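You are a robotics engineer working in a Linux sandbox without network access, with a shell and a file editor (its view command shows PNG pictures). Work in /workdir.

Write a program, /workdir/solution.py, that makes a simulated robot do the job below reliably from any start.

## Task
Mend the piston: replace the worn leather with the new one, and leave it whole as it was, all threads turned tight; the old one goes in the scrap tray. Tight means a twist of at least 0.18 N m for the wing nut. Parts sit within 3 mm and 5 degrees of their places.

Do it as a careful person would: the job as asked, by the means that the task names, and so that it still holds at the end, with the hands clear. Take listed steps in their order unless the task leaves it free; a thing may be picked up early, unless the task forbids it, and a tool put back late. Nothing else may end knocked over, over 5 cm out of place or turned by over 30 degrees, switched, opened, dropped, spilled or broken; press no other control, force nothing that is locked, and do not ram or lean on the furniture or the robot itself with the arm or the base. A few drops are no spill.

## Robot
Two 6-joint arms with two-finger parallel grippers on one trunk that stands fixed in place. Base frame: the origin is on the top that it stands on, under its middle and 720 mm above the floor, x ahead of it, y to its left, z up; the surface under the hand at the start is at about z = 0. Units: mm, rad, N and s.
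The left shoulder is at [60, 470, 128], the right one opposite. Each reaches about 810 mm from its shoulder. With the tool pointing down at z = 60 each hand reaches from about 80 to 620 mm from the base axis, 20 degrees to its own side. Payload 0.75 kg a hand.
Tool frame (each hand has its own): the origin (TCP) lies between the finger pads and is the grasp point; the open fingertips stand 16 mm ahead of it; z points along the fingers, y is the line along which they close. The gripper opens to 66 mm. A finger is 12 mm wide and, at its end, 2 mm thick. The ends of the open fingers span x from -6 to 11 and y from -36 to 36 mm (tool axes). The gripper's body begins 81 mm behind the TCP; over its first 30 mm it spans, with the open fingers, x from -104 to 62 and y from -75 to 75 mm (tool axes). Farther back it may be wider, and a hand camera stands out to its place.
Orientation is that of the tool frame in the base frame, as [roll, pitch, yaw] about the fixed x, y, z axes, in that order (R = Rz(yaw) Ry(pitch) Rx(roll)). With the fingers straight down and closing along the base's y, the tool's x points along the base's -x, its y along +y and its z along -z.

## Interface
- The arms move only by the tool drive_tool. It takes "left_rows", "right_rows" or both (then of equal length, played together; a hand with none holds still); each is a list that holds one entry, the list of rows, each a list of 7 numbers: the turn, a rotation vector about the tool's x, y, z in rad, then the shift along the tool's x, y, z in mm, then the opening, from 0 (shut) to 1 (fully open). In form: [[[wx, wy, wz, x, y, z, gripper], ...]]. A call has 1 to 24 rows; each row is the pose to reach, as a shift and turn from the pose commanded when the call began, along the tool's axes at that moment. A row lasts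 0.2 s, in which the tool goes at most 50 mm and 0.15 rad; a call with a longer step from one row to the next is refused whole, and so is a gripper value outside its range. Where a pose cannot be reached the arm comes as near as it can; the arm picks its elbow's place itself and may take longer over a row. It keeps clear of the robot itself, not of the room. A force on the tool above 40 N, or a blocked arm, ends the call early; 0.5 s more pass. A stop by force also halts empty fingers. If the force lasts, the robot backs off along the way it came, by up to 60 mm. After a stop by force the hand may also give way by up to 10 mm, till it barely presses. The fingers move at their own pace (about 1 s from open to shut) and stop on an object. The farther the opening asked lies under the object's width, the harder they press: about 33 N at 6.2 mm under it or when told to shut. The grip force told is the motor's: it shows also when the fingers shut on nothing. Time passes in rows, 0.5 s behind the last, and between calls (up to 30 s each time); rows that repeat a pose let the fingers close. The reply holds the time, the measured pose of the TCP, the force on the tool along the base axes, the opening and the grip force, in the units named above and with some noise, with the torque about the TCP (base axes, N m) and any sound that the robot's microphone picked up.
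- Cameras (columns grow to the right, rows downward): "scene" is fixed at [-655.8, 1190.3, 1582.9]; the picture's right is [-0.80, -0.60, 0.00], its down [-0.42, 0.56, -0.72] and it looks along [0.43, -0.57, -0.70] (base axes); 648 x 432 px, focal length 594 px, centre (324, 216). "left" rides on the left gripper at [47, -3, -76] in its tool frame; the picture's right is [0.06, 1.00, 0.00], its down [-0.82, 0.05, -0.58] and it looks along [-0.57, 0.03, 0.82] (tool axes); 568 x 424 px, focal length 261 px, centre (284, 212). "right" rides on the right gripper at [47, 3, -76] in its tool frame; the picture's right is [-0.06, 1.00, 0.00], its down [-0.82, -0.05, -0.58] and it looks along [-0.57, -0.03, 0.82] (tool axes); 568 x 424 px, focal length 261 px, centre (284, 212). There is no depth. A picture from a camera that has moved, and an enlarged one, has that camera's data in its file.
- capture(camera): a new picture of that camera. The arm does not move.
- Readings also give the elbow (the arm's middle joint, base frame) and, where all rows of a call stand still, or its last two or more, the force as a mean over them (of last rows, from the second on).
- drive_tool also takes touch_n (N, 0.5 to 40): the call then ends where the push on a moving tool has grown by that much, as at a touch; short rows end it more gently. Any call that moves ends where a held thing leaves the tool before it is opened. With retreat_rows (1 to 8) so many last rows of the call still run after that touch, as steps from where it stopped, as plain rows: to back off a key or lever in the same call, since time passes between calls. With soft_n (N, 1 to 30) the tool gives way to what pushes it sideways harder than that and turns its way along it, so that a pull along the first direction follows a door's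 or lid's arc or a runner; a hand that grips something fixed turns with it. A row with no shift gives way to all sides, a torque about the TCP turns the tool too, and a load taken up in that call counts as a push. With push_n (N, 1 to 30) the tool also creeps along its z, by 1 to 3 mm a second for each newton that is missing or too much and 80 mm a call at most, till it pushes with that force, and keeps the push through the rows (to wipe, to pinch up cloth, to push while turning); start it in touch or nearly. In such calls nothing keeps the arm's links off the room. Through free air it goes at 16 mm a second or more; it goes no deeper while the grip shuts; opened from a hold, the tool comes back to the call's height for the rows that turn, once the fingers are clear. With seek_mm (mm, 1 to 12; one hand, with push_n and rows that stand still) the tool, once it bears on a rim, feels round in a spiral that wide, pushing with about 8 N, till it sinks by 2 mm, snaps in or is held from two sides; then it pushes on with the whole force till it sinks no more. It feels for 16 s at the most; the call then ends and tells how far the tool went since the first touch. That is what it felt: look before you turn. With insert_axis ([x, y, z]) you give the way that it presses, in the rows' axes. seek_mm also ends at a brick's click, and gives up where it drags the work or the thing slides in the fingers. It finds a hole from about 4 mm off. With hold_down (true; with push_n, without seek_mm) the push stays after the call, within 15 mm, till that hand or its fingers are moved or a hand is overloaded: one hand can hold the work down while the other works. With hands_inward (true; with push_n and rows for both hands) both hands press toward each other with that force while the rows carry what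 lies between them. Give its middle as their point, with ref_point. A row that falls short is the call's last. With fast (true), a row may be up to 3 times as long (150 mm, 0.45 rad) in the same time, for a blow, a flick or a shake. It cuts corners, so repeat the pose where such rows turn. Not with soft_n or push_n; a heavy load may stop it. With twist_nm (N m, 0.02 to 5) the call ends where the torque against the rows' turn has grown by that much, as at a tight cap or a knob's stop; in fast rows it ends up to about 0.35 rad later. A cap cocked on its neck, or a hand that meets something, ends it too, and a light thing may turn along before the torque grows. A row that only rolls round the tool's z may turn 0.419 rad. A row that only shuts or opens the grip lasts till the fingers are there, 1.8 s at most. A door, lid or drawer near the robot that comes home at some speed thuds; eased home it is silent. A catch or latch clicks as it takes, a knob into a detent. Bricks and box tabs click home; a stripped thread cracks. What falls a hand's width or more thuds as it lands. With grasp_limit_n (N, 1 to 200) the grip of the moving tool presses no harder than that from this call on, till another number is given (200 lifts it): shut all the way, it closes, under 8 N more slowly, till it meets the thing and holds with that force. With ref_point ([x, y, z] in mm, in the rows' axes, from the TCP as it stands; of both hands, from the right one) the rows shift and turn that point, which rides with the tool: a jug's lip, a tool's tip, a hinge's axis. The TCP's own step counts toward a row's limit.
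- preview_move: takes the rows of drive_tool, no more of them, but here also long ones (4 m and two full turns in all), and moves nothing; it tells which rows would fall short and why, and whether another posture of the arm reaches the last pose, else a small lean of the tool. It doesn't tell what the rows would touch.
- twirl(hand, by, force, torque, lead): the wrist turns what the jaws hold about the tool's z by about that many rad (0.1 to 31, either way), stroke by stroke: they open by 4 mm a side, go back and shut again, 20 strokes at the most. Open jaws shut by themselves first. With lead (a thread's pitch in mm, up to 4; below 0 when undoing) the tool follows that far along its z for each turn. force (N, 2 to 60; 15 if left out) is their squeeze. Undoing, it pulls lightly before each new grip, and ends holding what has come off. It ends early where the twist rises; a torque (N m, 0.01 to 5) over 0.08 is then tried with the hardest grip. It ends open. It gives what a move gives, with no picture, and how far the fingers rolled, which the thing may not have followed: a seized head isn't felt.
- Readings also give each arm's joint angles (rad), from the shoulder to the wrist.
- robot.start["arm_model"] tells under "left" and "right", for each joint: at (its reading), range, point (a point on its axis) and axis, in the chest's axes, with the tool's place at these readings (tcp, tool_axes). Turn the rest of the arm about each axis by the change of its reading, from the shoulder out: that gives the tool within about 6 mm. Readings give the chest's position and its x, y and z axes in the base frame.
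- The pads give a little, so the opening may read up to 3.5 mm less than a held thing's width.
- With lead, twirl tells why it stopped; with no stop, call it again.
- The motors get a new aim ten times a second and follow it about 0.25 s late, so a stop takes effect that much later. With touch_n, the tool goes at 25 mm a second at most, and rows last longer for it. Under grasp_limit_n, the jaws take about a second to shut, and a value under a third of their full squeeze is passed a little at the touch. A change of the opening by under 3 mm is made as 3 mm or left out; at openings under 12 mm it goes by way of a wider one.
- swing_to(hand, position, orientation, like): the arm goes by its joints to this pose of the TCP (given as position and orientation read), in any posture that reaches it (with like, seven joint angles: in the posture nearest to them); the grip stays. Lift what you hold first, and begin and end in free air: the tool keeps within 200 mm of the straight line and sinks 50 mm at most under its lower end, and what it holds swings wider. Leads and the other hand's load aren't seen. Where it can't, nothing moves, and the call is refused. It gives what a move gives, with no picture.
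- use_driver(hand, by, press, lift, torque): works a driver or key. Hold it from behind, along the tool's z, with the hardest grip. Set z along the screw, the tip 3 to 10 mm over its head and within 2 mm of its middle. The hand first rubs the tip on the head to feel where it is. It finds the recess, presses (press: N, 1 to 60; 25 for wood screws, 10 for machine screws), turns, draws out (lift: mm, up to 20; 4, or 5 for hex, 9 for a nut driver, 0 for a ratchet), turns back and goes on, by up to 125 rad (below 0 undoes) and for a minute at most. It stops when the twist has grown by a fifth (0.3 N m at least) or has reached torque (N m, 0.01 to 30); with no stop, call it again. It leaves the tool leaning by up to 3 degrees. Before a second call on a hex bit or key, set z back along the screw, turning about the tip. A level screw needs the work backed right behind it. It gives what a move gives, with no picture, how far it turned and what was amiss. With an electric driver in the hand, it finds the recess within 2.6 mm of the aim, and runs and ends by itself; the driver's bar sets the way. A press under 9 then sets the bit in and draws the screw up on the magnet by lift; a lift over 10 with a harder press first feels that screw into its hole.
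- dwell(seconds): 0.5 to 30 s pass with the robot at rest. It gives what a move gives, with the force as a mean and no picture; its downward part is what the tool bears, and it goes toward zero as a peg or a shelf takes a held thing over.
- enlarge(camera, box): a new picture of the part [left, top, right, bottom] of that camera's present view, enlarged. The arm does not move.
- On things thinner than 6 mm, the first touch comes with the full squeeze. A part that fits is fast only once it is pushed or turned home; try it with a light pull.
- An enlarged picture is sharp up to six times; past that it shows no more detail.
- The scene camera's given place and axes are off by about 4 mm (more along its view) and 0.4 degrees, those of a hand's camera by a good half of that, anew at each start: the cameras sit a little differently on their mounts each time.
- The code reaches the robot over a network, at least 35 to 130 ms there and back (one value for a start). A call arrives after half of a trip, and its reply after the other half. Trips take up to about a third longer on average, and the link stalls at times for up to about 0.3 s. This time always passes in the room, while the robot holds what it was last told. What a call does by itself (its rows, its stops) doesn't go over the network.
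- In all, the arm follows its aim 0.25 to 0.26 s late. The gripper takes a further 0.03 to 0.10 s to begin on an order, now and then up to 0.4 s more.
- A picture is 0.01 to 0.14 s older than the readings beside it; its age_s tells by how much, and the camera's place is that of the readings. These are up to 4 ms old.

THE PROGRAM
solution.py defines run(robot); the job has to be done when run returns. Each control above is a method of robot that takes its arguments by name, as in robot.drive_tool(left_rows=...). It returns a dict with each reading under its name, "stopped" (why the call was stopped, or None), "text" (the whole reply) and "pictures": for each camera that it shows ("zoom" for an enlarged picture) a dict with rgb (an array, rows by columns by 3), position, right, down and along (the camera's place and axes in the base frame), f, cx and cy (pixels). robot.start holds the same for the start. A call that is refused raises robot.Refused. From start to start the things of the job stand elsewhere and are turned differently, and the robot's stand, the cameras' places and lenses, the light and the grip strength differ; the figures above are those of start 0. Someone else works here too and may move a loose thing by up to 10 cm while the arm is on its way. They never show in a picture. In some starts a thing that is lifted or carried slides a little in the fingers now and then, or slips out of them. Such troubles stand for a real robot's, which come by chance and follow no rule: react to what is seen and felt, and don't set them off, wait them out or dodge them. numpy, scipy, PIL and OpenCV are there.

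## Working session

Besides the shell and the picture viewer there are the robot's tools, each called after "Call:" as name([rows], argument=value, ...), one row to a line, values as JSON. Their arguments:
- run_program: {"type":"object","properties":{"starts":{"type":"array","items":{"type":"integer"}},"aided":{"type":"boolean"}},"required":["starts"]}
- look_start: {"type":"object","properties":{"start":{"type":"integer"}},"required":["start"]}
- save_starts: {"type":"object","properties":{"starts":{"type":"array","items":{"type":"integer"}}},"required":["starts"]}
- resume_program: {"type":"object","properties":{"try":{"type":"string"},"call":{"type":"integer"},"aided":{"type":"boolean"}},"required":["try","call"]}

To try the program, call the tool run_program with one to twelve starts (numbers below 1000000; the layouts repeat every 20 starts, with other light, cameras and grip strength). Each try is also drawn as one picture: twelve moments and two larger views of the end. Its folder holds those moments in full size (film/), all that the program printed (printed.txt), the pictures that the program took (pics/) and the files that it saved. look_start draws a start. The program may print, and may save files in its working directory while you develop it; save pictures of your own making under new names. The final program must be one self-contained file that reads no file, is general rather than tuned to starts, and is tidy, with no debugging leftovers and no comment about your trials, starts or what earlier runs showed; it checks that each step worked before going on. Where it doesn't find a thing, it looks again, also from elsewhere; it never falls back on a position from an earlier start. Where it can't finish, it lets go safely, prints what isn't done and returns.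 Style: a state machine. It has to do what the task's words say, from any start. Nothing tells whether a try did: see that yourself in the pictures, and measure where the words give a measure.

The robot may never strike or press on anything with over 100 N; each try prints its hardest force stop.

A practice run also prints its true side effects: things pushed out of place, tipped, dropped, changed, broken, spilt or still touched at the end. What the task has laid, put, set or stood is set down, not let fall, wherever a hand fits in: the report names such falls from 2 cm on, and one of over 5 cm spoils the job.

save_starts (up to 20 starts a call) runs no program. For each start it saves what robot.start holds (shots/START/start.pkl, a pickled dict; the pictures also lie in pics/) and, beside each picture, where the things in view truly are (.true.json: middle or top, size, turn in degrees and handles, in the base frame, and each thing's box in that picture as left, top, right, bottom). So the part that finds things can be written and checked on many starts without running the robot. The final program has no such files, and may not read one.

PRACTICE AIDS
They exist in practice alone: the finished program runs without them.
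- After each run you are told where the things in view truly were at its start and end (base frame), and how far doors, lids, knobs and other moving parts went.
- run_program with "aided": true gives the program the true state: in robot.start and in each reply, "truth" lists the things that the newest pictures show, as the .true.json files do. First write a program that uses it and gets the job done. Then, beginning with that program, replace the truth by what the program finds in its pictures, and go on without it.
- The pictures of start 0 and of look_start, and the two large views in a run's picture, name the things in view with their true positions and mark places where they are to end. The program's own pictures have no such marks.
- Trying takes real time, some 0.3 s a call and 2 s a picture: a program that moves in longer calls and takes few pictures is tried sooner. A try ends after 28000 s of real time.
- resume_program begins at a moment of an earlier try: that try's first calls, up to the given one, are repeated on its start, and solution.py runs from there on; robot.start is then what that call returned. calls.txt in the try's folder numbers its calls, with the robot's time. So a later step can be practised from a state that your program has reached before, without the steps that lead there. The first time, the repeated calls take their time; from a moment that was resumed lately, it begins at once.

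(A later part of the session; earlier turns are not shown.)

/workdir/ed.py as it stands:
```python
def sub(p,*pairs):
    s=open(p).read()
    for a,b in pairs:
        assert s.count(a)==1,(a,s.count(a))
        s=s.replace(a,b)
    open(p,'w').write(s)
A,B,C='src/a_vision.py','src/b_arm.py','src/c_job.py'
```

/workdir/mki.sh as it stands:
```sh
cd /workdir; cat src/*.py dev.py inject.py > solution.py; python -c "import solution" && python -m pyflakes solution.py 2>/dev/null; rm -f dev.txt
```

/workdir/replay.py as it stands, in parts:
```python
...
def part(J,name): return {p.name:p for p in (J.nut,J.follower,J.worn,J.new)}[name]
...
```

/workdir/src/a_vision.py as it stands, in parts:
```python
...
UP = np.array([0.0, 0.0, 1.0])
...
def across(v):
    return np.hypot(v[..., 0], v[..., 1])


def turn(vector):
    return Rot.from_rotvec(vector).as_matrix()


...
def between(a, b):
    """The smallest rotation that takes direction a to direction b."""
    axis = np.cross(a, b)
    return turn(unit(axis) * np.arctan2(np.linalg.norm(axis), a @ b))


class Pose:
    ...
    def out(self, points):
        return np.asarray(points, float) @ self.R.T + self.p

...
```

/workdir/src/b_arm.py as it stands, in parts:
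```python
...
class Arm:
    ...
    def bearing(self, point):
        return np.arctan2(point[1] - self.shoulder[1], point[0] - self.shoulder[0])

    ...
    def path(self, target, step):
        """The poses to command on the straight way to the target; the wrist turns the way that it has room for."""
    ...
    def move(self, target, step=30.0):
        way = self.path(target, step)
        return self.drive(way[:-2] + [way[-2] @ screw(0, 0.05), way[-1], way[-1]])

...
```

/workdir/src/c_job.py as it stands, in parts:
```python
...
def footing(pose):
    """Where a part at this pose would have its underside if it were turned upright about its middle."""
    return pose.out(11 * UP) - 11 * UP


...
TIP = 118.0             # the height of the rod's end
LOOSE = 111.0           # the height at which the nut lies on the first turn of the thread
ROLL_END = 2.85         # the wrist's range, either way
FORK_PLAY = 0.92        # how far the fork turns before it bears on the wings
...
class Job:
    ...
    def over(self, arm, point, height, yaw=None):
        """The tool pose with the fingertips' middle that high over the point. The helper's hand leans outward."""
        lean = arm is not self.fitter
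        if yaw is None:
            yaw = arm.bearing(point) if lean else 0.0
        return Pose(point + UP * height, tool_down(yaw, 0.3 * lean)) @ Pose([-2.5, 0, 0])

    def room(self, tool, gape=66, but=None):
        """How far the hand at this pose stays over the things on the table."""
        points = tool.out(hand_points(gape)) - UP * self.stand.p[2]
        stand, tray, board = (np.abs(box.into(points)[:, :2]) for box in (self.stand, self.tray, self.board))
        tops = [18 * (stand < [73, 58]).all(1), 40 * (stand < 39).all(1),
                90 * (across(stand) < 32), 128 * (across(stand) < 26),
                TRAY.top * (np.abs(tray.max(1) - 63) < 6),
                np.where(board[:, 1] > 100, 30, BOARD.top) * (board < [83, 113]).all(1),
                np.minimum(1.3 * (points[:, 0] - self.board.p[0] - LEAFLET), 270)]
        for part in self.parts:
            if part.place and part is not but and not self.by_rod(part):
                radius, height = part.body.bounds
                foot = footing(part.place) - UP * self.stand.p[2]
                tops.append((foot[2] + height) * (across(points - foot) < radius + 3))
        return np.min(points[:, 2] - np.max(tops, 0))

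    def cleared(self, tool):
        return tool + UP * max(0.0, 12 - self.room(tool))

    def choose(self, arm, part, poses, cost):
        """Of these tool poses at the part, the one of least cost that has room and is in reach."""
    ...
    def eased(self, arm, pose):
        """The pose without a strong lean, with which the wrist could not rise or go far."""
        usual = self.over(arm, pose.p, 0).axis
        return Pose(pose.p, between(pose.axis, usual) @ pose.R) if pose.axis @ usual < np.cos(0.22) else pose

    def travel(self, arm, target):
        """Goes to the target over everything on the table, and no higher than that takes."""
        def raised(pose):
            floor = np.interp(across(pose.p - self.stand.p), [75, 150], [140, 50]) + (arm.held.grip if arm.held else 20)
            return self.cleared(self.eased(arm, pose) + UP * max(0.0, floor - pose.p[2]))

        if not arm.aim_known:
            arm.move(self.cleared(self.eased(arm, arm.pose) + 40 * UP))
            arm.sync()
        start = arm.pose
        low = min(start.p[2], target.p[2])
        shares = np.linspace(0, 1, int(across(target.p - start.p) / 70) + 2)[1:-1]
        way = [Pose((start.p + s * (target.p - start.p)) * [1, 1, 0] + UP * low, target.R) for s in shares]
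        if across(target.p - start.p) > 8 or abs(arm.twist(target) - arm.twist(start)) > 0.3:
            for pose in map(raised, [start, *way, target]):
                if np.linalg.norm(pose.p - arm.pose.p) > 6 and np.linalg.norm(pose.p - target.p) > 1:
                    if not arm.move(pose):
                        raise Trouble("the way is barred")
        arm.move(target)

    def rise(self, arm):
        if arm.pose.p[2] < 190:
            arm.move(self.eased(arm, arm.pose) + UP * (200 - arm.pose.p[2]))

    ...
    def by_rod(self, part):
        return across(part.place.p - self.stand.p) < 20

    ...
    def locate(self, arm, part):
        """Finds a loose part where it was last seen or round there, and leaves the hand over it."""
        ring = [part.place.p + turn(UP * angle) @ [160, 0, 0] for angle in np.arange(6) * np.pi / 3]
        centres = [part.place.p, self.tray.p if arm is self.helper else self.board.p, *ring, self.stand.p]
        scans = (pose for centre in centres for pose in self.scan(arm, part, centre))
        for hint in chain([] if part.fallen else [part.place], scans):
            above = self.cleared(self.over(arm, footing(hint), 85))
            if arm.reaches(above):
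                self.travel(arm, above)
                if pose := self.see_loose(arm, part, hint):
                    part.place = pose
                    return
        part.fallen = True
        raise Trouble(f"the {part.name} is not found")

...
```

```bash
cd /workdir && cat src/a_vision.py
```

```text
from collections import Counter
from contextlib import suppress
from dataclasses import dataclass
from enum import Enum
from itertools import chain

import cv2
import numpy as np
from scipy.spatial.transform import Rotation as Rot

UP = np.array([0.0, 0.0, 1.0])


def unit(v):
    return v / np.maximum(np.linalg.norm(v, axis=-1, keepdims=True), 1e-9)


def across(v):
    return np.hypot(v[..., 0], v[..., 1])


def turn(vector):
    return Rot.from_rotvec(vector).as_matrix()


def rotvec(R):
    return Rot.from_matrix(R).as_rotvec()


def wrap(angle, period=2 * np.pi):
    return (angle + period / 2) % period - period / 2


def between(a, b):
    """The smallest rotation that takes direction a to direction b."""
    axis = np.cross(a, b)
    return turn(unit(axis) * np.arctan2(np.linalg.norm(axis), a @ b))


class Pose:
    def __init__(self, p=(0, 0, 0), R=np.eye(3)):
        self.p, self.R = np.array(p, float), np.array(R, float)

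    def __matmul__(self, other):
        return Pose(self.out(other.p), self.R @ other.R)

    def __add__(self, shift):
        return Pose(self.p + shift, self.R)

    def inv(self):
        return Pose(-self.R.T @ self.p, self.R.T)

    def out(self, points):
        return np.asarray(points, float) @ self.R.T + self.p

    def into(self, points):
        return (np.asarray(points, float) - self.p) @ self.R

    @property
    def axis(self):
        return self.R[:, 2]

    @property
    def tilt(self):
        return np.arccos(np.clip(self.R[2, 2], -1, 1))

    @property
    def yaw(self):
        return np.arctan2(self.R[1, 0], self.R[0, 0])


def screw(z, angle=0.0):
    return Pose(UP * z, turn(UP * angle))


class View:
    def __init__(self, picture):
        axes = np.column_stack([picture[k] for k in ("right", "down", "along")])
        self.pose = Pose(picture["position"], Rot.from_matrix(axes).as_matrix())
        self.f, self.centre = picture["f"], np.array([picture["cx"], picture["cy"]])
        self.rgb = cv2.GaussianBlur(picture["rgb"].astype(np.float32), (0, 0), 0.7)
        self.log = np.log(self.rgb + 12)
        self.free = np.ones(self.rgb.shape[:2], np.float32)
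        self.size = np.array(self.free.shape[::-1])
        self.tool, self.gap = self.pose, 0.0

    def project(self, points):
        q = self.pose.into(points)
        return self.centre + self.f * q[..., :2] / np.maximum(q[..., 2:], 1.0)

    def read(self, image, uv):
        flat = (uv.reshape(-1, 2) - 0.5).astype(np.float32)
        grid = np.pad(flat, ((0, -len(flat) % 1024), (0, 0))).reshape(-1, 1024, 2)
        got = cv2.remap(image, grid, None, cv2.INTER_LINEAR, borderValue=0)
        return got.reshape(-1, *image.shape[2:])[:len(flat)].reshape(uv.shape[:-1] + image.shape[2:])

    def cover(self, points):
        hull = cv2.convexHull(np.clip(self.project(points), -9e3, 9e3).astype(np.int32))
        cv2.fillConvexPoly(self.free, hull, 0)

    def cover_body(self, body, pose):
        self.cover(pose.out(np.concatenate([points for points, _ in body.lines(pose.into(self.pose.p))])))

    def cover_fingers(self, tool, width):
        self.tool, self.gap = tool, width / 2 + 1.5
        corners = np.array([[9, -0.7, 16.5], [-2, -0.7, 16.5], [-35, 7.5, -70], [28, 41, -58],
                            [28, 110, -58], [-35, 110, -70], [17, 22, -18]]) + [0, width / 2, 0]
        for side in (-1, 1):
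            self.cover(tool.out(corners * [1, side, 1]))

    def shows(self, points, lines):
        """Whether each point's line of pixels is in plain sight; the fingers hide nothing that lies between them."""
        inside = ((lines > 1) & (lines < self.size - 1)).all((1, 2))
        return (self.read(self.free, lines).min(1) > 0.99) | inside & (np.abs(self.tool.into(points)[:, 1]) < self.gap)

    def tensor(self, blur):
        g = cv2.GaussianBlur(self.log, (0, 0), blur)
        gx, gy = (cv2.Sobel(g, cv2.CV_32F, *d, scale=0.125 * (0.7 + blur)) for d in ((1, 0), (0, 1)))
        return np.stack([(gx * gx).sum(2), (gx * gy).sum(2), (gy * gy).sum(2)], -1) * self.free[..., None]


def segment(a, b, step=2.0):
    a, b = np.array(a, float), np.array(b, float)
    n = max(2, int(np.linalg.norm(b - a) / step))
    return a + ((np.arange(n) + 0.5) / n)[:, None] * (b - a), np.tile(unit(b - a), (n, 1))


class Outline:
    """A polygon in (r, z), with a quick test of what lies inside it."""

    def __init__(self, corners):
        self.corners = np.array(corners, float)
        self.map = np.zeros((1302, 302), np.uint8)
        cv2.fillPoly(self.map, [np.round(self.corners * 10 + [0, 1]).astype(np.int32)], 1)
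        self.map = cv2.erode(self.map, np.ones((3, 3), np.uint8))

    def holds(self, r, z):
        return self.map[np.clip(z * 10 + 1.5, 0, 1301).astype(int), np.clip(r * 10 + 0.5, 0, 301).astype(int)] > 0

    def sides(self):
        return zip(self.corners, np.roll(self.corners, -1, 0))


class Turned:
    """A solid of revolution, with or without a pair of flat wings along its x."""

    def __init__(self, profile, rings, wing=None):
        self.profile, self.rings, self.wing = Outline(profile), rings, wing and Outline(wing)
        self.bounds = np.max(wing or profile, 0)

    def holds(self, q):
        inside = self.profile.holds(np.hypot(q[..., 0], q[..., 1]), q[..., 2])
        if self.wing:
            inside |= (np.abs(q[..., 1]) < 1.9) & self.wing.holds(np.abs(q[..., 0]), q[..., 2])
        return inside

    def lines(self, eye):
        corners = self.profile.corners
        for r, z in corners[self.rings] if unit(eye)[2] > 0.4 else corners[corners[:, 0] > 0]:
            a = np.linspace(0, 2 * np.pi, int(16 + 2 * r), endpoint=False)
            yield np.c_[r * np.cos(a), r * np.sin(a), 0 * a + z], np.c_[-np.sin(a), np.cos(a), 0 * a]
        for (r, z0), (r1, z1) in self.profile.sides():
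            if r == r1 and z1 > z0 + 5 and np.hypot(*eye[:2]) > 1.2 * r:
                for side in (-1, 1):
                    a = np.arctan2(eye[1], eye[0]) + side * np.arccos(r / np.hypot(*eye[:2]))
                    yield segment(*([r * np.cos(a), r * np.sin(a), z] for z in (z0, z1)), 3.0)
        if self.wing:
            for (r0, z0), (r1, z1) in list(self.wing.sides())[:-1]:
                for x in (-1, 1):
                    for y in (-2, 2):
                        yield segment([x * r0, y, z0], [x * r1, y, z1])


class Squeezed:
    """A body that has been pressed to a share of its width along its y."""

    def __init__(self, body, share):
        self.body, self.scale = body, np.array([1, share, 1])

    def holds(self, q):
        return self.body.holds(q / self.scale)

    def lines(self, eye):
        for p, t in self.body.lines(eye / self.scale):
            yield p * self.scale, unit(t * self.scale)


class Slab:
    """A flat box on the table, seen by its outline; its edges are rounded."""

    def __init__(self, a, b, top, radius, material):
        self.a, self.b, self.top, self.radius, self.material = a, b, top, radius, material

    def holds(self, q):
        return np.zeros(q.shape[:-1], bool)

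    def lines(self, eye):
        a, b, top, rho = self.a, self.b, self.top, self.radius
        for n, reach, half in (([1, 0, 0], a, b), ([0, 1, 0], b, a), ([-1, 0, 0], a, b), ([0, -1, 0], b, a)):
            n = np.array(n, float)
            t = np.cross(UP, n)
            m = unit(np.cross(t, eye - n * reach - UP * top / 2))
            m *= np.sign(m @ n)
            mid = n * (reach - rho) + UP * (top - rho if m[2] > 0 else rho) + rho * m
            yield segment(mid + t * (4 - half), mid + t * (half - 4), 3.0)


class Model:
    """Bodies at fixed places in one frame; 'screens' only hide what is behind them."""

    def __init__(self, bodies, screens=()):
        self.bodies, self.screens = list(bodies), list(screens)

    def edges(self, eye):
        P, T, K = [], [], []
        for body, place in self.bodies:
            for p, t in body.lines(place.into(eye)):
                P.append(place.out(p))
                T.append(t @ place.R.T)
                K.append(np.full(len(p), isinstance(body, Slab)))
        P, T, K = map(np.concatenate, (P, T, K))
        steps = np.r_[np.arange(0.7, 30, 0.7), np.arange(30, 170, 2.0)]
        rays = P[:, None] + unit(eye - P)[:, None] * steps[:, None]
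        seen = np.ones(len(P), bool)
        for body, place in self.bodies + self.screens:
            seen &= ~body.holds(place.into(rays)).any(1)
        return P[seen], T[seen], K[seen]


PLATE = Slab(70, 55, 14, 3, "paint")
BOARD = Slab(80, 110, 8, 1, "pale")
TRAY = Slab(65, 65, 28, 1, "steel")
ROD = Turned([(0, 64), (20.9, 64), (20.9, 70), (3.9, 70), (3.9, 116.3), (2.85, 118), (0, 118)], [2, 5])
LEATHER = Turned([(4.5, 0), (25.5, 0), (27.8, 4), (27.8, 18), (24.45, 18), (24.45, 4), (4.5, 4)], [3, 4, 6])
FOLLOWER = Turned([(4.5, 0), (21.95, 0), (21.95, 6), (10.9, 6), (10.9, 30), (4.5, 30)], [2, 3, 4, 5])
HUB = Turned([(4.25, 0), (9.4, 0), (9.4, 11), (4.25, 11)], [0, 1, 2, 3])
NUT = Turned(HUB.profile.corners, HUB.rings, [(9, 0), (18, 8), (23, 17), (22, 22), (16, 21), (9, 11)])


def match(view, model, pose, reach):
    """Looks across each edge of the model for the nearest edge of the picture."""
    P, T, slab = model.edges(pose.into(view.pose.p))
    W = pose.out(P)
    uv = view.project(W)
    t = unit(view.project(pose.out(P + 0.1 * T)) - uv)
    n = np.c_[-t[:, 1], t[:, 0]]
    q = view.pose.into(W)
    scale = view.f / q[:, 2]
    span = max(2.5, reach * np.median(scale))
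    s = np.arange(-np.ceil(span) - 1, np.ceil(span) + 1.1, 0.5)
    line = uv[:, None] + s[:, None] * n[:, None]
    band = line[:, :, None] + np.array([-1.0, 0, 1])[:, None] * t[:, None, None]
    colour = view.read(view.rgb, band).mean(2)
    change = colour[:, 2:] - colour[:, :-2]
    slope = np.linalg.norm(change / (colour.mean(1, keepdims=True) + 12), axis=-1)
    slope = np.where(slab[:, None], np.maximum(change[..., 0] - change[..., 1], 0) / 50, slope)
    s = s[2:-2]
    a, b, c = slope[:, :-2], slope[:, 1:-1], slope[:, 2:]
    merit = np.where((b > a) & (b >= c), b, 0) * np.exp(-(s / span) ** 2)
    i, j = np.arange(len(P)), merit.argmax(1)
    a, b, c = a[i, j], b[i, j], c[i, j]
    off = s[j] + 0.25 * (a - c) / np.minimum(a - 2 * b + c, -1e-6)
    free = view.shows(W, line)
    weight = np.where(merit[i, j] > 0, b * b / (b * b + 0.04 ** 2), 0)
    g = np.c_[n, -(n * q[:, :2]).sum(1) / q[:, 2]] @ view.pose.R.T
    return np.c_[g, np.cross(W - pose.p, g)][free], (off / scale)[free], weight[free]


def fit(views, model, guess, spread, reaches):
    """The pose at which the model's edges lie on the pictures' edges, and the share of them that do."""
    pose = guess
    prior = np.diag(1 / np.square(spread))
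    for reach in reaches:
        J, e, w = map(np.concatenate, zip(*[match(v, model, pose, reach) for v in views]))
        drift = np.r_[pose.p - guess.p, rotvec(pose.R @ guess.R.T)]
        step = np.zeros(6)
        for soft in (reach, reach / 2, reach / 3, reach / 4):
            u = w / (1 + ((e - J @ step) / soft) ** 2) ** 2
            step = np.linalg.solve((J.T * u) @ J + prior, (J.T * u) @ e - prior @ drift)
        pose = Pose(pose.p + step[:3], turn(step[3:]) @ pose.R)
    return pose, np.sum(w * (np.abs(e - J @ step) < reach)) / max(len(w), 30)


def fit_finely(view, model, guess, spread):
    """Like fit, from several depths, since a part that is nearer looks much like one that is larger."""
    def closeness(found):
        _, e, w = match(view, model, found[0], 0.8)
        return np.sum(w * np.exp(-(e / 0.25) ** 2)) / max(len(w), 30)

    ray = unit(guess.out(10 * UP) - view.pose.p)
    return max((fit([view], model, guess + depth * ray, spread, [1.2, 1, 0.8, 0.6, 0.6]) for depth in (-8, -4, 0, 4, 8)),
               key=closeness)


def edge_score(view, field, points, tangents, balance=False):
    """How well the picture's edges run along the model's; with balance, edges of one direction alone count for little."""
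    uv = view.project(points)
    t = unit(view.project(points + 0.1 * tangents) - uv)
    xx, xy, yy = np.moveaxis(view.read(field, uv), -1, 0)
    crosswise = xx * t[..., 1] ** 2 - 2 * xy * t[..., 0] * t[..., 1] + yy * t[..., 0] ** 2
    score = (2 * crosswise - xx - yy) / (xx + yy + 0.04 ** 2)
    mean = score.mean(-1, keepdims=True)
    return mean[..., 0] - 1.5 * balance * np.abs(((score - mean) * (t @ [1, 1j]) ** 2).mean(-1))


def grid(half, step, rise=0.0):
    s, z = (np.arange(-round(h / d), round(h / d) + 1) * d for h, d in ((half, step), (rise, 1.5 * step)))
    return np.stack(np.meshgrid(s, s, z), -1).reshape(-1, 3)


def search(view, model, poses, half, rise, count=1, balance=False):
    """Tries each pose at shifts up to half sideways and rise in height; the best few that lie apart, with scores."""
    field, scores = view.tensor(1.5), []
    shifts = grid(half, 2.5 * max(view.pose.into(poses[0].p)[2], 80) / view.f, rise)
    for pose in poses:
        P, T, _ = model.edges(pose.into(view.pose.p))
        P, T = pose.out(P), T @ pose.R.T
        scores.append(np.concatenate([edge_score(view, field, P + part[:, None], T, balance)
                                      for part in np.array_split(shifts, 1 + len(shifts) // 2000)]))
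    which, score, found = np.argmax(scores, 0), np.max(scores, 0), []
    for _ in range(count):
        i = score.argmax()
        found.append((poses[which[i]] + shifts[i], score[i]))
        score = np.where(across(shifts - shifts[i]) < 12, -1, score)
    return found


def search_lean(view, model, pose):
    P, T, slab = model.edges(pose.into(view.pose.p))
    P, T = P[~slab], T[~slab]
    leans = np.radians(grid(4, 0.25))
    score = edge_score(view, view.tensor(0.5), pose.out(P + np.cross(leans[:, None], P - 8 * UP)), T @ pose.R.T)
    R = turn(leans[score.argmax()])
    return pose @ Pose(8 * UP - R @ UP * 8, R)


def materials(view):
    """Masks of the table's wood, the stand's green paint, the pale board and bare steel, by their hue beside wood."""
    hue = np.log((view.rgb[..., :2] + 2) / (view.rgb[..., 1:] + 2))
    brown = (hue[..., 0] > 0.25) & (hue[..., 1] > 0.3) & (view.rgb[..., 0] > 60) & (view.free > 0)
    sample = hue[brown] if brown.any() else np.array([[0.5, 0.6]])
    red, yellow = np.moveaxis(hue - np.median(sample[sample[:, 0] >= np.median(sample[:, 0]) - 0.05], 0), -1, 0)
    green = 0.75 * yellow - red     # much the same in light and shade
    wood = (np.abs(red - 0.1) < 0.23) & (np.abs(green) < 0.2)
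    paint = (red < -0.15) & (green > 0.1) & (view.rgb[..., 1] > 15)
    pale = ~paint & (np.abs(red + 0.255) < 0.125) & (yellow > -0.45)
    masks = dict(wood=wood, paint=paint, pale=pale, steel=~wood & ~paint & ~pale & (yellow < -0.3))
    return {name: (mask * view.free).astype(np.float32) for name, mask in masks.items()}


def tint(view, body, pose):
    """The body's colour in the picture: the logarithms of red over green and of green over blue."""
    inside = grid(28, 2, 15) + 15 * UP
    colour = view.read(view.log, view.project(pose.out(inside[body.holds(inside)])))
    return np.median(colour[:, :2] - colour[:, 1:], 0)


def find_box(view, box, centre, half):
    """Where the box's outline best parts its material from the table's wood, and how well (2 at best)."""
    masks = materials(view)
    s = np.arange(-half - 150, half + 151, 2.0)
    X, Y = np.meshgrid(centre[0] + s, centre[1] + s)
    uv = view.project(np.stack([X, Y, np.full(X.shape, 0.8 * box.top)], -1))
    contrast, seen = view.read(masks[box.material] - masks["wood"], uv), view.read(view.free, uv)

    def mean(band):
        band = (band / band.sum()).astype(np.float32)
        return cv2.matchTemplate(contrast, band, cv2.TM_CCORR) / np.maximum(cv2.matchTemplate(seen, band, cv2.TM_CCORR), 0.4)

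    k = np.arange(-75, 76) * 2.0
    best = (None, -9.0)
    for yaw in np.radians(np.arange(0, 180, 3)):
        u = np.abs(k * np.cos(yaw) + k[:, None] * np.sin(yaw))
        v = np.abs(-k * np.sin(yaw) + k[:, None] * np.cos(yaw))
        d = np.maximum(u - box.a, v - box.b)
        score = mean((d < 0) & (d > -20)) - mean((d > 0) & (d < 14))
        i, j = np.unravel_index(score.argmax(), score.shape)
        if score[i, j] > best[1]:
            best = Pose([X[i + 75, j + 75], Y[i + 75, j + 75], 0], turn(UP * yaw)), score[i, j]
    return best


class Fingers:
    """The outline of the open fingers as the hand's own camera sees it."""

    def holds(self, q):
        return np.zeros(q.shape[:-1], bool)

    def lines(self, eye):
        for s in (-1, 1):
            yield segment([6.6, s * 32.9, 15.9], [0, s * 32.9, 15.9], 0.8)
            yield segment([-2.6, s * 33.2, 12.8], [-19, s * 37.8, -32], 2.4)
            yield segment([13.2, s * 45.4, -8.4], [8.6, s * 35.6, 14.3], 1.3)


def find_fingers(view, tool):
    model = Model([(Fingers(), Pose())])
    guess, _ = search(view, model, [tool], 8, 8)[0]
    pose, share = fit([view], model, guess, [5, 5, 5, .002, .002, .002], [1.5, 1, .8, .6])
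    return tool.into(pose.p), share
```

```bash
cd /workdir && cp -r src old/src_031 && python - <<'EOF'
from ed import *
sub(C,
('''                90 * (across(stand) < 32), 128 * (across(stand) < 26),
''','''                90 * (across(stand) < 32), TIP * (across(stand) < 14),
                128 * (across(stand) < 26) * (self.nut in self.stack),
'''),
('''    def cleared(self, tool):
        return tool + UP * max(0.0, 12 - self.room(tool))

''',''),
('''        """The pose without a strong lean, with which the wrist could not rise or go far."""
        usual = self.over(arm, pose.p, 0).axis
        return Pose(pose.p, between(pose.axis, usual) @ pose.R) if pose.axis @ usual < np.cos(0.22) else pose
''','''        """The pose without a strong lean, but leaning outward as far as it takes to keep the wrist in reach."""
        usual = self.over(arm, pose.p, 0).axis
        R = between(pose.axis, usual) @ pose.R if pose.axis @ usual < np.cos(0.22) else pose.R
        outward = turn(UP * arm.bearing(pose.p)) @ [0, -1, 0]
        for lean in np.arange(0, 0.8, 0.05):
            tool = Pose(pose.p, turn(outward * lean) @ R)
            if np.linalg.norm(tool.out(WRIST) - arm.shoulder) < WRIST_REACH:
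                break
        return tool

    def lifted(self, arm, pose, by):
        """The pose that much higher, and higher still where the hand needs the room."""
        pose = self.eased(arm, pose + UP * max(by, 0.0))
        return self.eased(arm, pose + UP * max(12 - self.room(pose), 0.0))
'''),
('''            return self.cleared(self.eased(arm, pose) + UP * max(0.0, floor - pose.p[2]))
''','''            return self.lifted(arm, pose, floor - pose.p[2])
'''),
('''arm.move(self.cleared(self.eased(arm, arm.pose) + 40 * UP))''','''arm.move(self.lifted(arm, arm.pose, 40))'''),
('''arm.move(self.eased(arm, arm.pose) + UP * (200 - arm.pose.p[2]))''','''arm.move(self.lifted(arm, arm.pose, 200 - arm.pose.p[2]))'''),
('''        for hint in chain([] if part.fallen else [part.place], scans):
            above = self.cleared(self.over(arm, footing(hint), 85))
''','''        on_tip = [self.stand + (TIP - 8) * UP] * (part is self.nut and self.by_rod(part))
        for hint in chain(on_tip if part.fallen else [part.place], scans):
            above = self.lifted(arm, self.over(arm, footing(hint), 0), 85)
'''),
('''ROLL_END = 2.85 ''','''WRIST = (0, 0, -200)    # where the wrist bends, in the tool's frame
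WRIST_REACH = 595.0     # how far from the shoulder it may go
ROLL_END = 2.85 '''),
)
EOF
grep -n "cleared" src/*.py; python - <<'EOF'
import sys; sys.path.insert(0,'/workdir')
EOF
sh mki.sh; cat inject.py | head -60
```

```text
# dev only: drops at a random height of a lift
DROPS=dict(left=2,rng=None,part=None,fuse=0)
_drive2=Arm.drive
def dropping(s,way,**o):
    D=DROPS
    if D['rng'] is None: D['rng']=np.random.default_rng(int(abs(s.robot.start['left_position'][0])*10)+SEED)
    if not s.held: D['part']=None; return _drive2(s,way,**o)
    if D['part'] is not s.held:
        D['part']=s.held; D['fuse']=s.reading.p[2]+(D['rng'].uniform(22,29) if s.held.place.p[2]>100 else D['rng'].uniform(LOW,HIGH)) if D['left'] and D['rng'].random()<(CHANCE if s.held.place.p[2]>100 else 0) and not s.held.fallen else 1e9
    z=np.array([p.p[2] for p in way])+s.reading.p[2]-way[0].p[2]
    if z.max()>=D['fuse']:
        k=int(np.argmax(z>=D['fuse'])); D['left']-=1
        if k: _drive2(s,way[:k]+[way[k-1]+(way[k].p-way[k-1].p)*(D['fuse']-z[k-1])/max(z[k]-z[k-1],1e-3)],**o)
        D['fuse']=1e9; part,s.held=s.held,None
        s.jaws(min(65,s.width+14)); s.held=part; s.aim_known=False
        p=(s.pose@s.hold).p; s.robot.dwell(seconds=1); s.robot.capture(camera='scene'); note('DROP',s.held.name,p,part=s.held)
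        s.lose()
    return _drive2(s,way,**o)
Arm.drive=dropping
SEED,CHANCE,LOW,HIGH=3,0.9,20,45
```

Call:
run_program(starts=[94,93,76], aided=true)

```text
start 94: the program crashed; ended at 235 s after 168 calls; force stops 0; side effects: none; picture: runs/032_start94/film.png
truly, at the start (base frame, mm): clamped piston rod middle [203.0, -38.0, 59.0], turned -110.0 degrees; new leather middle [184.0, -182.0, 17.0], turned -137.0 degrees; brass follower middle [203.0, -39.0, 89.0], turned -110.0 degrees; wing nut middle [203.0, -38.0, 115.0], turned -110.0 degrees; worn leather middle [203.0, -39.0, 79.0], turned -110.0 degrees; plunger scrap top [195.0, 127.0, 4.0], turned -89.0 degrees; piston leaflet middle [425.0, -5.0, 133.0], turned -89.0 degrees; scrap tray middle [195.0, 127.0, 14.0], turned -89.0 degrees; spares board middle [184.0, -227.0, 15.0], turned -88.0 degrees
truly, at the end (base frame, mm): clamped piston rod middle [203.0, -38.0, 59.0], turned -109.0 degrees; new leather middle [184.0, -182.0, 17.0], turned -137.0 degrees; brass follower middle [203.0, -38.0, 89.0], turned -110.0 degrees; wing nut middle [266.0, 47.0, 11.0], turned 69.0 degrees; worn leather middle [203.0, -38.0, 79.0], turned -110.0 degrees; plunger scrap top [195.0, 128.0, 4.0], turned -89.0 degrees; scrap tray middle [195.0, 128.0, 14.0], turned -89.0 degrees; piston leaflet middle [425.0, -5.0, 133.0], turned -89.0 degrees; spares board middle [184.0, -227.0, 15.0], turned -88.0 degrees; dark plinth middle [87.0, -160.0, -177.0], turned -90.0 degrees
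truly, parts that move: mailer right inner wall turns from 90 (shut) to 0 (open) degrees: 0 at the start, 0 to 0 on the way, 0 at the end; mailer right outer wall turns from 90 (shut) to 0 (open) degrees: 0 at the start, 0 to 0 on the way, 0 at the end
Traceback (most recent call last):
  File "solution.py", line 1419, in run
    try: _run(Spy(robot))
         ~~~~^^^^^^^^^^^^
  File "solution.py", line 1368, in run
    Job(robot).work()
    ~~~~~~~~~~~~~~~^^
  File "solution.py", line 1354, in work
    state, upset = getattr(self, state.name.lower())(), False
                   ~~~~~~~~~~~~~~~~~~~~~~~~~~~~~~~~~^^
  File "solution.py", line 1230, in park_nut
    return State.PARK_FOLLOWER if self.park(self.nut) else State.UNSCREW
                                  ~~~~~~~~~^^^^^^^^^^
  File "solution.py", line 1222, in park
    self.locate(arm, part)
    ~~~~~~~~~~~^^^^^^^^^^^
  File "solution.py", line 957, in locate
    on_tip = [self.stand + (TIP - 8) * UP] * (part is self.nut and self.by_rod(part))
             ~~~~~~~~~~~~~~~~~~~~~~~~~~~~~~^~~~~~~~~~~~~~~~~~~~~~~~~~~~~~~~~~~~~~~~~~
TypeError: can't multiply sequence by non-int of type 'numpy.bool'

start 93: the program crashed; ended at 336 s after 247 calls; force stops 0; side effects: none; picture: runs/032_start93/film.png
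truly, at the start (base frame, mm): clamped piston rod middle [274.0, -43.0, 59.0], turned -73.0 degrees; new leather middle [166.0, -199.0, 17.0], turned -83.0 degrees; brass follower middle [274.0, -43.0, 89.0], turned -73.0 degrees; wing nut middle [274.0, -43.0, 115.0], turned -73.0 degrees; worn leather middle [274.0, -43.0, 79.0], turned -73.0 degrees; plunger scrap top [204.0, 131.0, 4.0], turned -99.0 degrees; piston leaflet middle [466.0, -24.0, 133.0], turned -89.0 degrees; spares board middle [197.0, -224.0, 15.0], turned -89.0 degrees; scrap tray middle [204.0, 131.0, 14.0], turned -99.0 degrees
truly, at the end (base frame, mm): clamped piston rod middle [275.0, -43.0, 59.0], turned -73.0 degrees; new leather middle [166.0, -199.0, 17.0], turned -83.0 degrees; brass follower middle [275.0, -43.0, 89.0], turned -73.0 degrees; wing nut middle [222.0, -250.0, 19.0], turned 178.0 degrees; worn leather middle [275.0, -43.0, 79.0], turned -73.0 degrees; plunger scrap top [204.0, 131.0, 4.0], turned -99.0 degrees; spares board middle [197.0, -224.0, 15.0], turned -89.0 degrees; dark plinth middle [87.0, -160.0, -177.0], turned -90.0 degrees; scrap tray middle [204.0, 131.0, 14.0], turned -99.0 degrees; piston leaflet middle [466.0, -24.0, 133.0], turned -89.0 degrees
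truly, parts that move: mailer right inner wall turns from 90 (shut) to 0 (open) degrees: 0 at the start, 0 to 0 on the way, 0 at the end; mailer right outer wall turns from 90 (shut) to 0 (open) degrees: 0 at the start, 0 to 0 on the way, 0 at the end
Traceback (most recent call last):
  File "solution.py", line 1419, in run
    try: _run(Spy(robot))
         ~~~~^^^^^^^^^^^^
  File "solution.py", line 1368, in run
    Job(robot).work()
    ~~~~~~~~~~~~~~~^^
  File "solution.py", line 1354, in work
    state, upset = getattr(self, state.name.lower())(), False
                   ~~~~~~~~~~~~~~~~~~~~~~~~~~~~~~~~~^^
  File "solution.py", line 1230, in park_nut
    return State.PARK_FOLLOWER if self.park(self.nut) else State.UNSCREW
                                  ~~~~~~~~~^^^^^^^^^^
  File "solution.py", line 1226, in park
    self.locate(arm, part)
    ~~~~~~~~~~~^^^^^^^^^^^
  File "solution.py", line 957, in locate
    on_tip = [self.stand + (TIP - 8) * UP] * (part is self.nut and self.by_rod(part))
             ~~~~~~~~~~~~~~~~~~~~~~~~~~~~~~^~~~~~~~~~~~~~~~~~~~~~~~~~~~~~~~~~~~~~~~~~
TypeError: can't multiply sequence by non-int of type 'numpy.bool'

start 76: the program crashed; ended at 241 s after 173 calls; force stops 0; side effects: none; picture: runs/032_start76/film.png
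truly, at the start (base frame, mm): clamped piston rod middle [218.0, -48.0, 59.0], turned -97.0 degrees; new leather middle [306.0, -217.0, 17.0], turned 22.0 degrees; brass follower middle [218.0, -48.0, 89.0], turned -97.0 degrees; wing nut middle [218.0, -48.0, 115.0], turned -97.0 degrees; worn leather middle [218.0, -48.0, 79.0], turned -97.0 degrees; plunger scrap top [240.0, 196.0, 4.0], turned -94.0 degrees; spares board middle [291.0, -225.0, 15.0], turned -92.0 degrees; scrap tray middle [240.0, 196.0, 14.0], turned -94.0 degrees; piston leaflet middle [536.0, 1.0, 133.0], turned -88.0 degrees
truly, at the end (base frame, mm): clamped piston rod middle [218.0, -48.0, 59.0], turned -97.0 degrees; new leather middle [306.0, -217.0, 17.0], turned 22.0 degrees; brass follower middle [218.0, -48.0, 89.0], turned -97.0 degrees; wing nut middle [195.0, 86.0, 8.0], turned -152.0 degrees; worn leather middle [218.0, -48.0, 79.0], turned -97.0 degrees; plunger scrap top [240.0, 196.0, 4.0], turned -94.0 degrees; spares board middle [291.0, -225.0, 15.0], turned -92.0 degrees; scrap tray middle [240.0, 196.0, 14.0], turned -94.0 degrees; piston leaflet middle [536.0, 1.0, 133.0], turned -88.0 degrees
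Traceback (most recent call last):
  File "solution.py", line 1419, in run
    try: _run(Spy(robot))
         ~~~~^^^^^^^^^^^^
  File "solution.py", line 1368, in run
    Job(robot).work()
    ~~~~~~~~~~~~~~~^^
  File "solution.py", line 1354, in work
    state, upset = getattr(self, state.name.lower())(), False
                   ~~~~~~~~~~~~~~~~~~~~~~~~~~~~~~~~~^^
  File "solution.py", line 1230, in park_nut
    return State.PARK_FOLLOWER if self.park(self.nut) else State.UNSCREW
                                  ~~~~~~~~~^^^^^^^^^^
  File "solution.py", line 1222, in park
    self.locate(arm, part)
    ~~~~~~~~~~~^^^^^^^^^^^
  File "solution.py", line 957, in locate
    on_tip = [self.stand + (TIP - 8) * UP] * (part is self.nut and self.by_rod(part))
             ~~~~~~~~~~~~~~~~~~~~~~~~~~~~~~^~~~~~~~~~~~~~~~~~~~~~~~~~~~~~~~~~~~~~~~~~
TypeError: can't multiply sequence by non-int of type 'numpy.bool'
```

```bash
cd /workdir && python - <<'EOF'
from ed import *
sub(C,
('''        on_tip = [self.stand + (TIP - 8) * UP] * (part is self.nut and self.by_rod(part))
''','''        on_tip = [self.stand + (TIP - 8) * UP] if part is self.nut and self.by_rod(part) else []
'''),
)
EOF
grep -nE "\] \* |rests \*" src/c_job.py | grep -vE "\* (\[|UP|57|np\.sign)" ; sh mki.sh; ls runs | tail -4
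```

```text
175:        nut = self.models([self.nut] * (self.nut in self.stack))
241:                for tilt, spin in part.rests * part.fallen for angle in np.arange(0, 6.2, np.pi / 9)]
276:        self.stack = [p for p in self.stack if p is not part] + [part] * there
393:                arm.drive([arm.aim] * 3)
487:        asides = [np.zeros(3)] * 2 + [turn(UP * 2.4 * i) @ [1.0 + 0.2 * i, 0, 0] for i in range(10)]
031_start97
032_start76
032_start93
032_start94
```

Call:
run_program(starts=[94,93,76], aided=true)

```text
start 94: the program ran to its end; ended at 793 s after 532 calls; force stops 0; side effects: plunger scrap was pushed out of place; picture: runs/033_start94/film.png
truly, at the start (base frame, mm): clamped piston rod middle [203.0, -38.0, 59.0], turned -110.0 degrees; new leather middle [184.0, -182.0, 17.0], turned -137.0 degrees; brass follower middle [203.0, -39.0, 89.0], turned -110.0 degrees; wing nut middle [203.0, -38.0, 115.0], turned -110.0 degrees; worn leather middle [203.0, -39.0, 79.0], turned -110.0 degrees; plunger scrap top [195.0, 127.0, 4.0], turned -89.0 degrees; piston leaflet middle [425.0, -5.0, 133.0], turned -89.0 degrees; scrap tray middle [195.0, 127.0, 14.0], turned -89.0 degrees; spares board middle [184.0, -227.0, 15.0], turned -88.0 degrees
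truly, at the end (base frame, mm): clamped piston rod middle [203.0, -38.0, 59.0], turned -109.0 degrees; new leather middle [184.0, -182.0, 17.0], turned -137.0 degrees; brass follower middle [203.0, -38.0, 89.0], turned -110.0 degrees; wing nut middle [298.0, 122.0, 11.0], turned 41.0 degrees; worn leather middle [203.0, -38.0, 79.0], turned -110.0 degrees; plunger scrap top [233.0, 160.0, 4.0], turned -123.0 degrees; spares board middle [184.0, -227.0, 15.0], turned -88.0 degrees; scrap tray middle [233.0, 160.0, 14.0], turned -123.0 degrees; piston leaflet middle [425.0, -5.0, 133.0], turned -89.0 degrees
truly, parts that move: mailer right inner wall turns from 90 (shut) to 0 (open) degrees: 0 at the start, 0 to 0 on the way, 0 at the end; mailer right outer wall turns from 90 (shut) to 0 (open) degrees: 0 at the start, 0 to 0 on the way, 0 at the end

start 93: the program ran to its end; ended at 933 s after 517 calls; force stops 0; side effects: none; picture: runs/033_start93/film.png
truly, at the start (base frame, mm): clamped piston rod middle [274.0, -43.0, 59.0], turned -73.0 degrees; new leather middle [166.0, -199.0, 17.0], turned -83.0 degrees; brass follower middle [274.0, -43.0, 89.0], turned -73.0 degrees; wing nut middle [274.0, -43.0, 115.0], turned -73.0 degrees; worn leather middle [274.0, -43.0, 79.0], turned -73.0 degrees; plunger scrap top [204.0, 131.0, 4.0], turned -99.0 degrees; piston leaflet middle [466.0, -24.0, 133.0], turned -89.0 degrees; spares board middle [197.0, -224.0, 15.0], turned -89.0 degrees; scrap tray middle [204.0, 131.0, 14.0], turned -99.0 degrees
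truly, at the end (base frame, mm): clamped piston rod middle [274.0, -43.0, 59.0], turned -73.0 degrees; new leather middle [166.0, -199.0, 17.0], turned -83.0 degrees; brass follower middle [274.0, -43.0, 89.0], turned -73.0 degrees; wing nut middle [336.0, 38.0, 9.0], turned -38.0 degrees; worn leather middle [275.0, -43.0, 79.0], turned -73.0 degrees; plunger scrap top [204.0, 131.0, 4.0], turned -99.0 degrees; spares board middle [197.0, -224.0, 15.0], turned -89.0 degrees; scrap tray middle [204.0, 131.0, 14.0], turned -99.0 degrees; piston leaflet middle [466.0, -24.0, 133.0], turned -89.0 degrees
truly, parts that move: mailer right inner wall turns from 90 (shut) to 0 (open) degrees: 0 at the start, 0 to 0 on the way, 0 at the end; mailer right outer wall turns from 90 (shut) to 0 (open) degrees: 0 at the start, 0 to 0 on the way, 0 at the end

start 76: the program ran to its end; ended at 937 s after 692 calls; force stops 0; side effects: none; picture: runs/033_start76/film.png
truly, at the start (base frame, mm): clamped piston rod middle [218.0, -48.0, 59.0], turned -97.0 degrees; new leather middle [306.0, -217.0, 17.0], turned 22.0 degrees; brass follower middle [218.0, -48.0, 89.0], turned -97.0 degrees; wing nut middle [218.0, -48.0, 115.0], turned -97.0 degrees; worn leather middle [218.0, -48.0, 79.0], turned -97.0 degrees; plunger scrap top [240.0, 196.0, 4.0], turned -94.0 degrees; spares board middle [291.0, -225.0, 15.0], turned -92.0 degrees; scrap tray middle [240.0, 196.0, 14.0], turned -94.0 degrees; piston leaflet middle [536.0, 1.0, 133.0], turned -88.0 degrees
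truly, at the end (base frame, mm): clamped piston rod middle [218.0, -48.0, 59.0], turned -97.0 degrees; new leather middle [219.0, -47.0, 79.0], turned 15.0 degrees; brass follower middle [217.0, -47.0, 89.0], turned -99.0 degrees; wing nut middle [218.0, -48.0, 115.0], turned 151.0 degrees; worn leather middle [241.0, 196.0, 13.0], turned -79.0 degrees; plunger scrap top [240.0, 196.0, 4.0], turned -94.0 degrees; scrap tray middle [240.0, 196.0, 14.0], turned -94.0 degrees; spares board middle [291.0, -224.0, 15.0], turned -92.0 degrees
```

```bash
cd /workdir && for s in 94 93; do echo == $s; grep -nE "^(STATE|Trying|DROP|choose|Not)" runs/033_start$s/dev.txt | cut -c1-170 | head -24; done
```

```text
== 94
1:STATE SURVEY 
20:STATE UNSCREW 
100:STATE PARK_NUT 
124:choose wing nut cost 0.00 cramp 0 yaw 0.00 lean 0.01 
127:DROP wing nut [204.29 -34.75 142.09] | true [278.0, 110.0, 11.0] y127.0 t0
128:Trying to take the wing nut off: the wing nut slipped from the fingers.
129:STATE PARK_NUT 
194:choose wing nut cost 1.45 cramp 1.10 yaw 0.64 lean 0.60 
204:Trying to take the wing nut off: the fingers met something over the wing nut.
205:STATE PARK_NUT 
235:choose wing nut cost 1.45 cramp 1.50 yaw 0.64 lean 0.60 
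245:Trying to take the wing nut off: the fingers met something over the wing nut.
246:STATE PARK_NUT 
275:choose wing nut cost 1.45 cramp 1.12 yaw 0.64 lean 0.60 
286:Trying to take the wing nut off: the fingers met something over the wing nut.
287:STATE PARK_NUT 
317:choose wing nut cost 1.01 cramp 0 yaw 0.67 lean 0.15 
330:Trying to take the wing nut off: the fingers missed the wing nut.
331:STATE PARK_NUT 
372:Trying to take the wing nut off: there is no room for the hand at the wing nut.
373:STATE PARK_NUT 
403:Trying to take the wing nut off: there is no room for the hand at the wing nut.
404:STATE PARK_NUT 
434:Trying to take the wing nut off: there is no room for the hand at the wing nut.
== 93
1:STATE SURVEY 
22:STATE UNSCREW 
105:STATE PARK_NUT 
132:choose wing nut cost 0.00 cramp 0 yaw -0.00 lean 0.01 
135:DROP wing nut [271.85 -39.52 142.04] | true [274.0, -43.0, 122.0] y-168.0 t0
136:Trying to take the wing nut off: the wing nut slipped from the fingers.
137:STATE PARK_NUT 
168:choose wing nut cost 0.00 cramp 0 yaw 0.00 lean 0.00 
171:DROP wing nut [270.48 -38.2  141.63] | true [336.0, 38.0, 9.0] y-38.0 t90
172:Trying to take the wing nut off: the wing nut slipped from the fingers.
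173:STATE PARK_NUT 
211:Trying to take the wing nut off: there is no room for the hand at the wing nut.
212:STATE PARK_NUT 
237:Trying to take the wing nut off: there is no room for the hand at the wing nut.
238:STATE PARK_NUT 
320:choose wing nut cost 2.04 cramp 5.84 yaw -0.72 lean 0.30 
331:Trying to take the wing nut off: the fingers met something over the wing nut.
332:STATE PARK_NUT 
380:Trying to take the wing nut off: there is no room for the hand at the wing nut.
381:STATE PARK_NUT 
403:Trying to take the wing nut off: there is no room for the hand at the wing nut.
404:STATE PARK_NUT 
429:Trying to take the wing nut off: there is no room for the hand at the wing nut.
432:Not done: take the wing nut off; take the follower off; put the worn leather in the scrap tray; fit the new leather; fit the follower; set the wing nut on the rod; sc
```

```bash
cd /workdir && cp -r src old/src_033 && python -m pyflakes --version; python -m pycodestyle --version; awk 'length>120 {print FILENAME": "FNR": "length}' src/*.py | wc -l; awk 'length>120 && !/note\(/ {print FILENAME":"FNR":"length": "$0}' src/*.py
```

```text
8
src/a_vision.py:291:121:     return max((fit([view], model, guess + depth * ray, spread, [1.2, 1, 0.8, 0.6, 0.6]) for depth in (-8, -4, 0, 4, 8)),
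src/a_vision.py:296:122:     """How well the picture's edges run along the model's; with balance, edges of one direction alone count for little."""
src/a_vision.py:368:125:         return cv2.matchTemplate(contrast, band, cv2.TM_CCORR) / np.maximum(cv2.matchTemplate(seen, band, cv2.TM_CCORR), 0.4)
src/c_job.py:440:127:             poses = grips(np.cross(UP, axis), place.out((part.grip - 11) * UP), 8, np.pi if across(axis) > 0.35 else np.pi / 6)
src/c_job.py:449:125:         pose = self.see(arm, part, [part.place], 7, 3, 0.2 if part.askew else 0.03, least=0.5 if part.fallen else PART_FOUND)
python3.13: No module named pyflakes
python3.13: No module named pycodestyle
```

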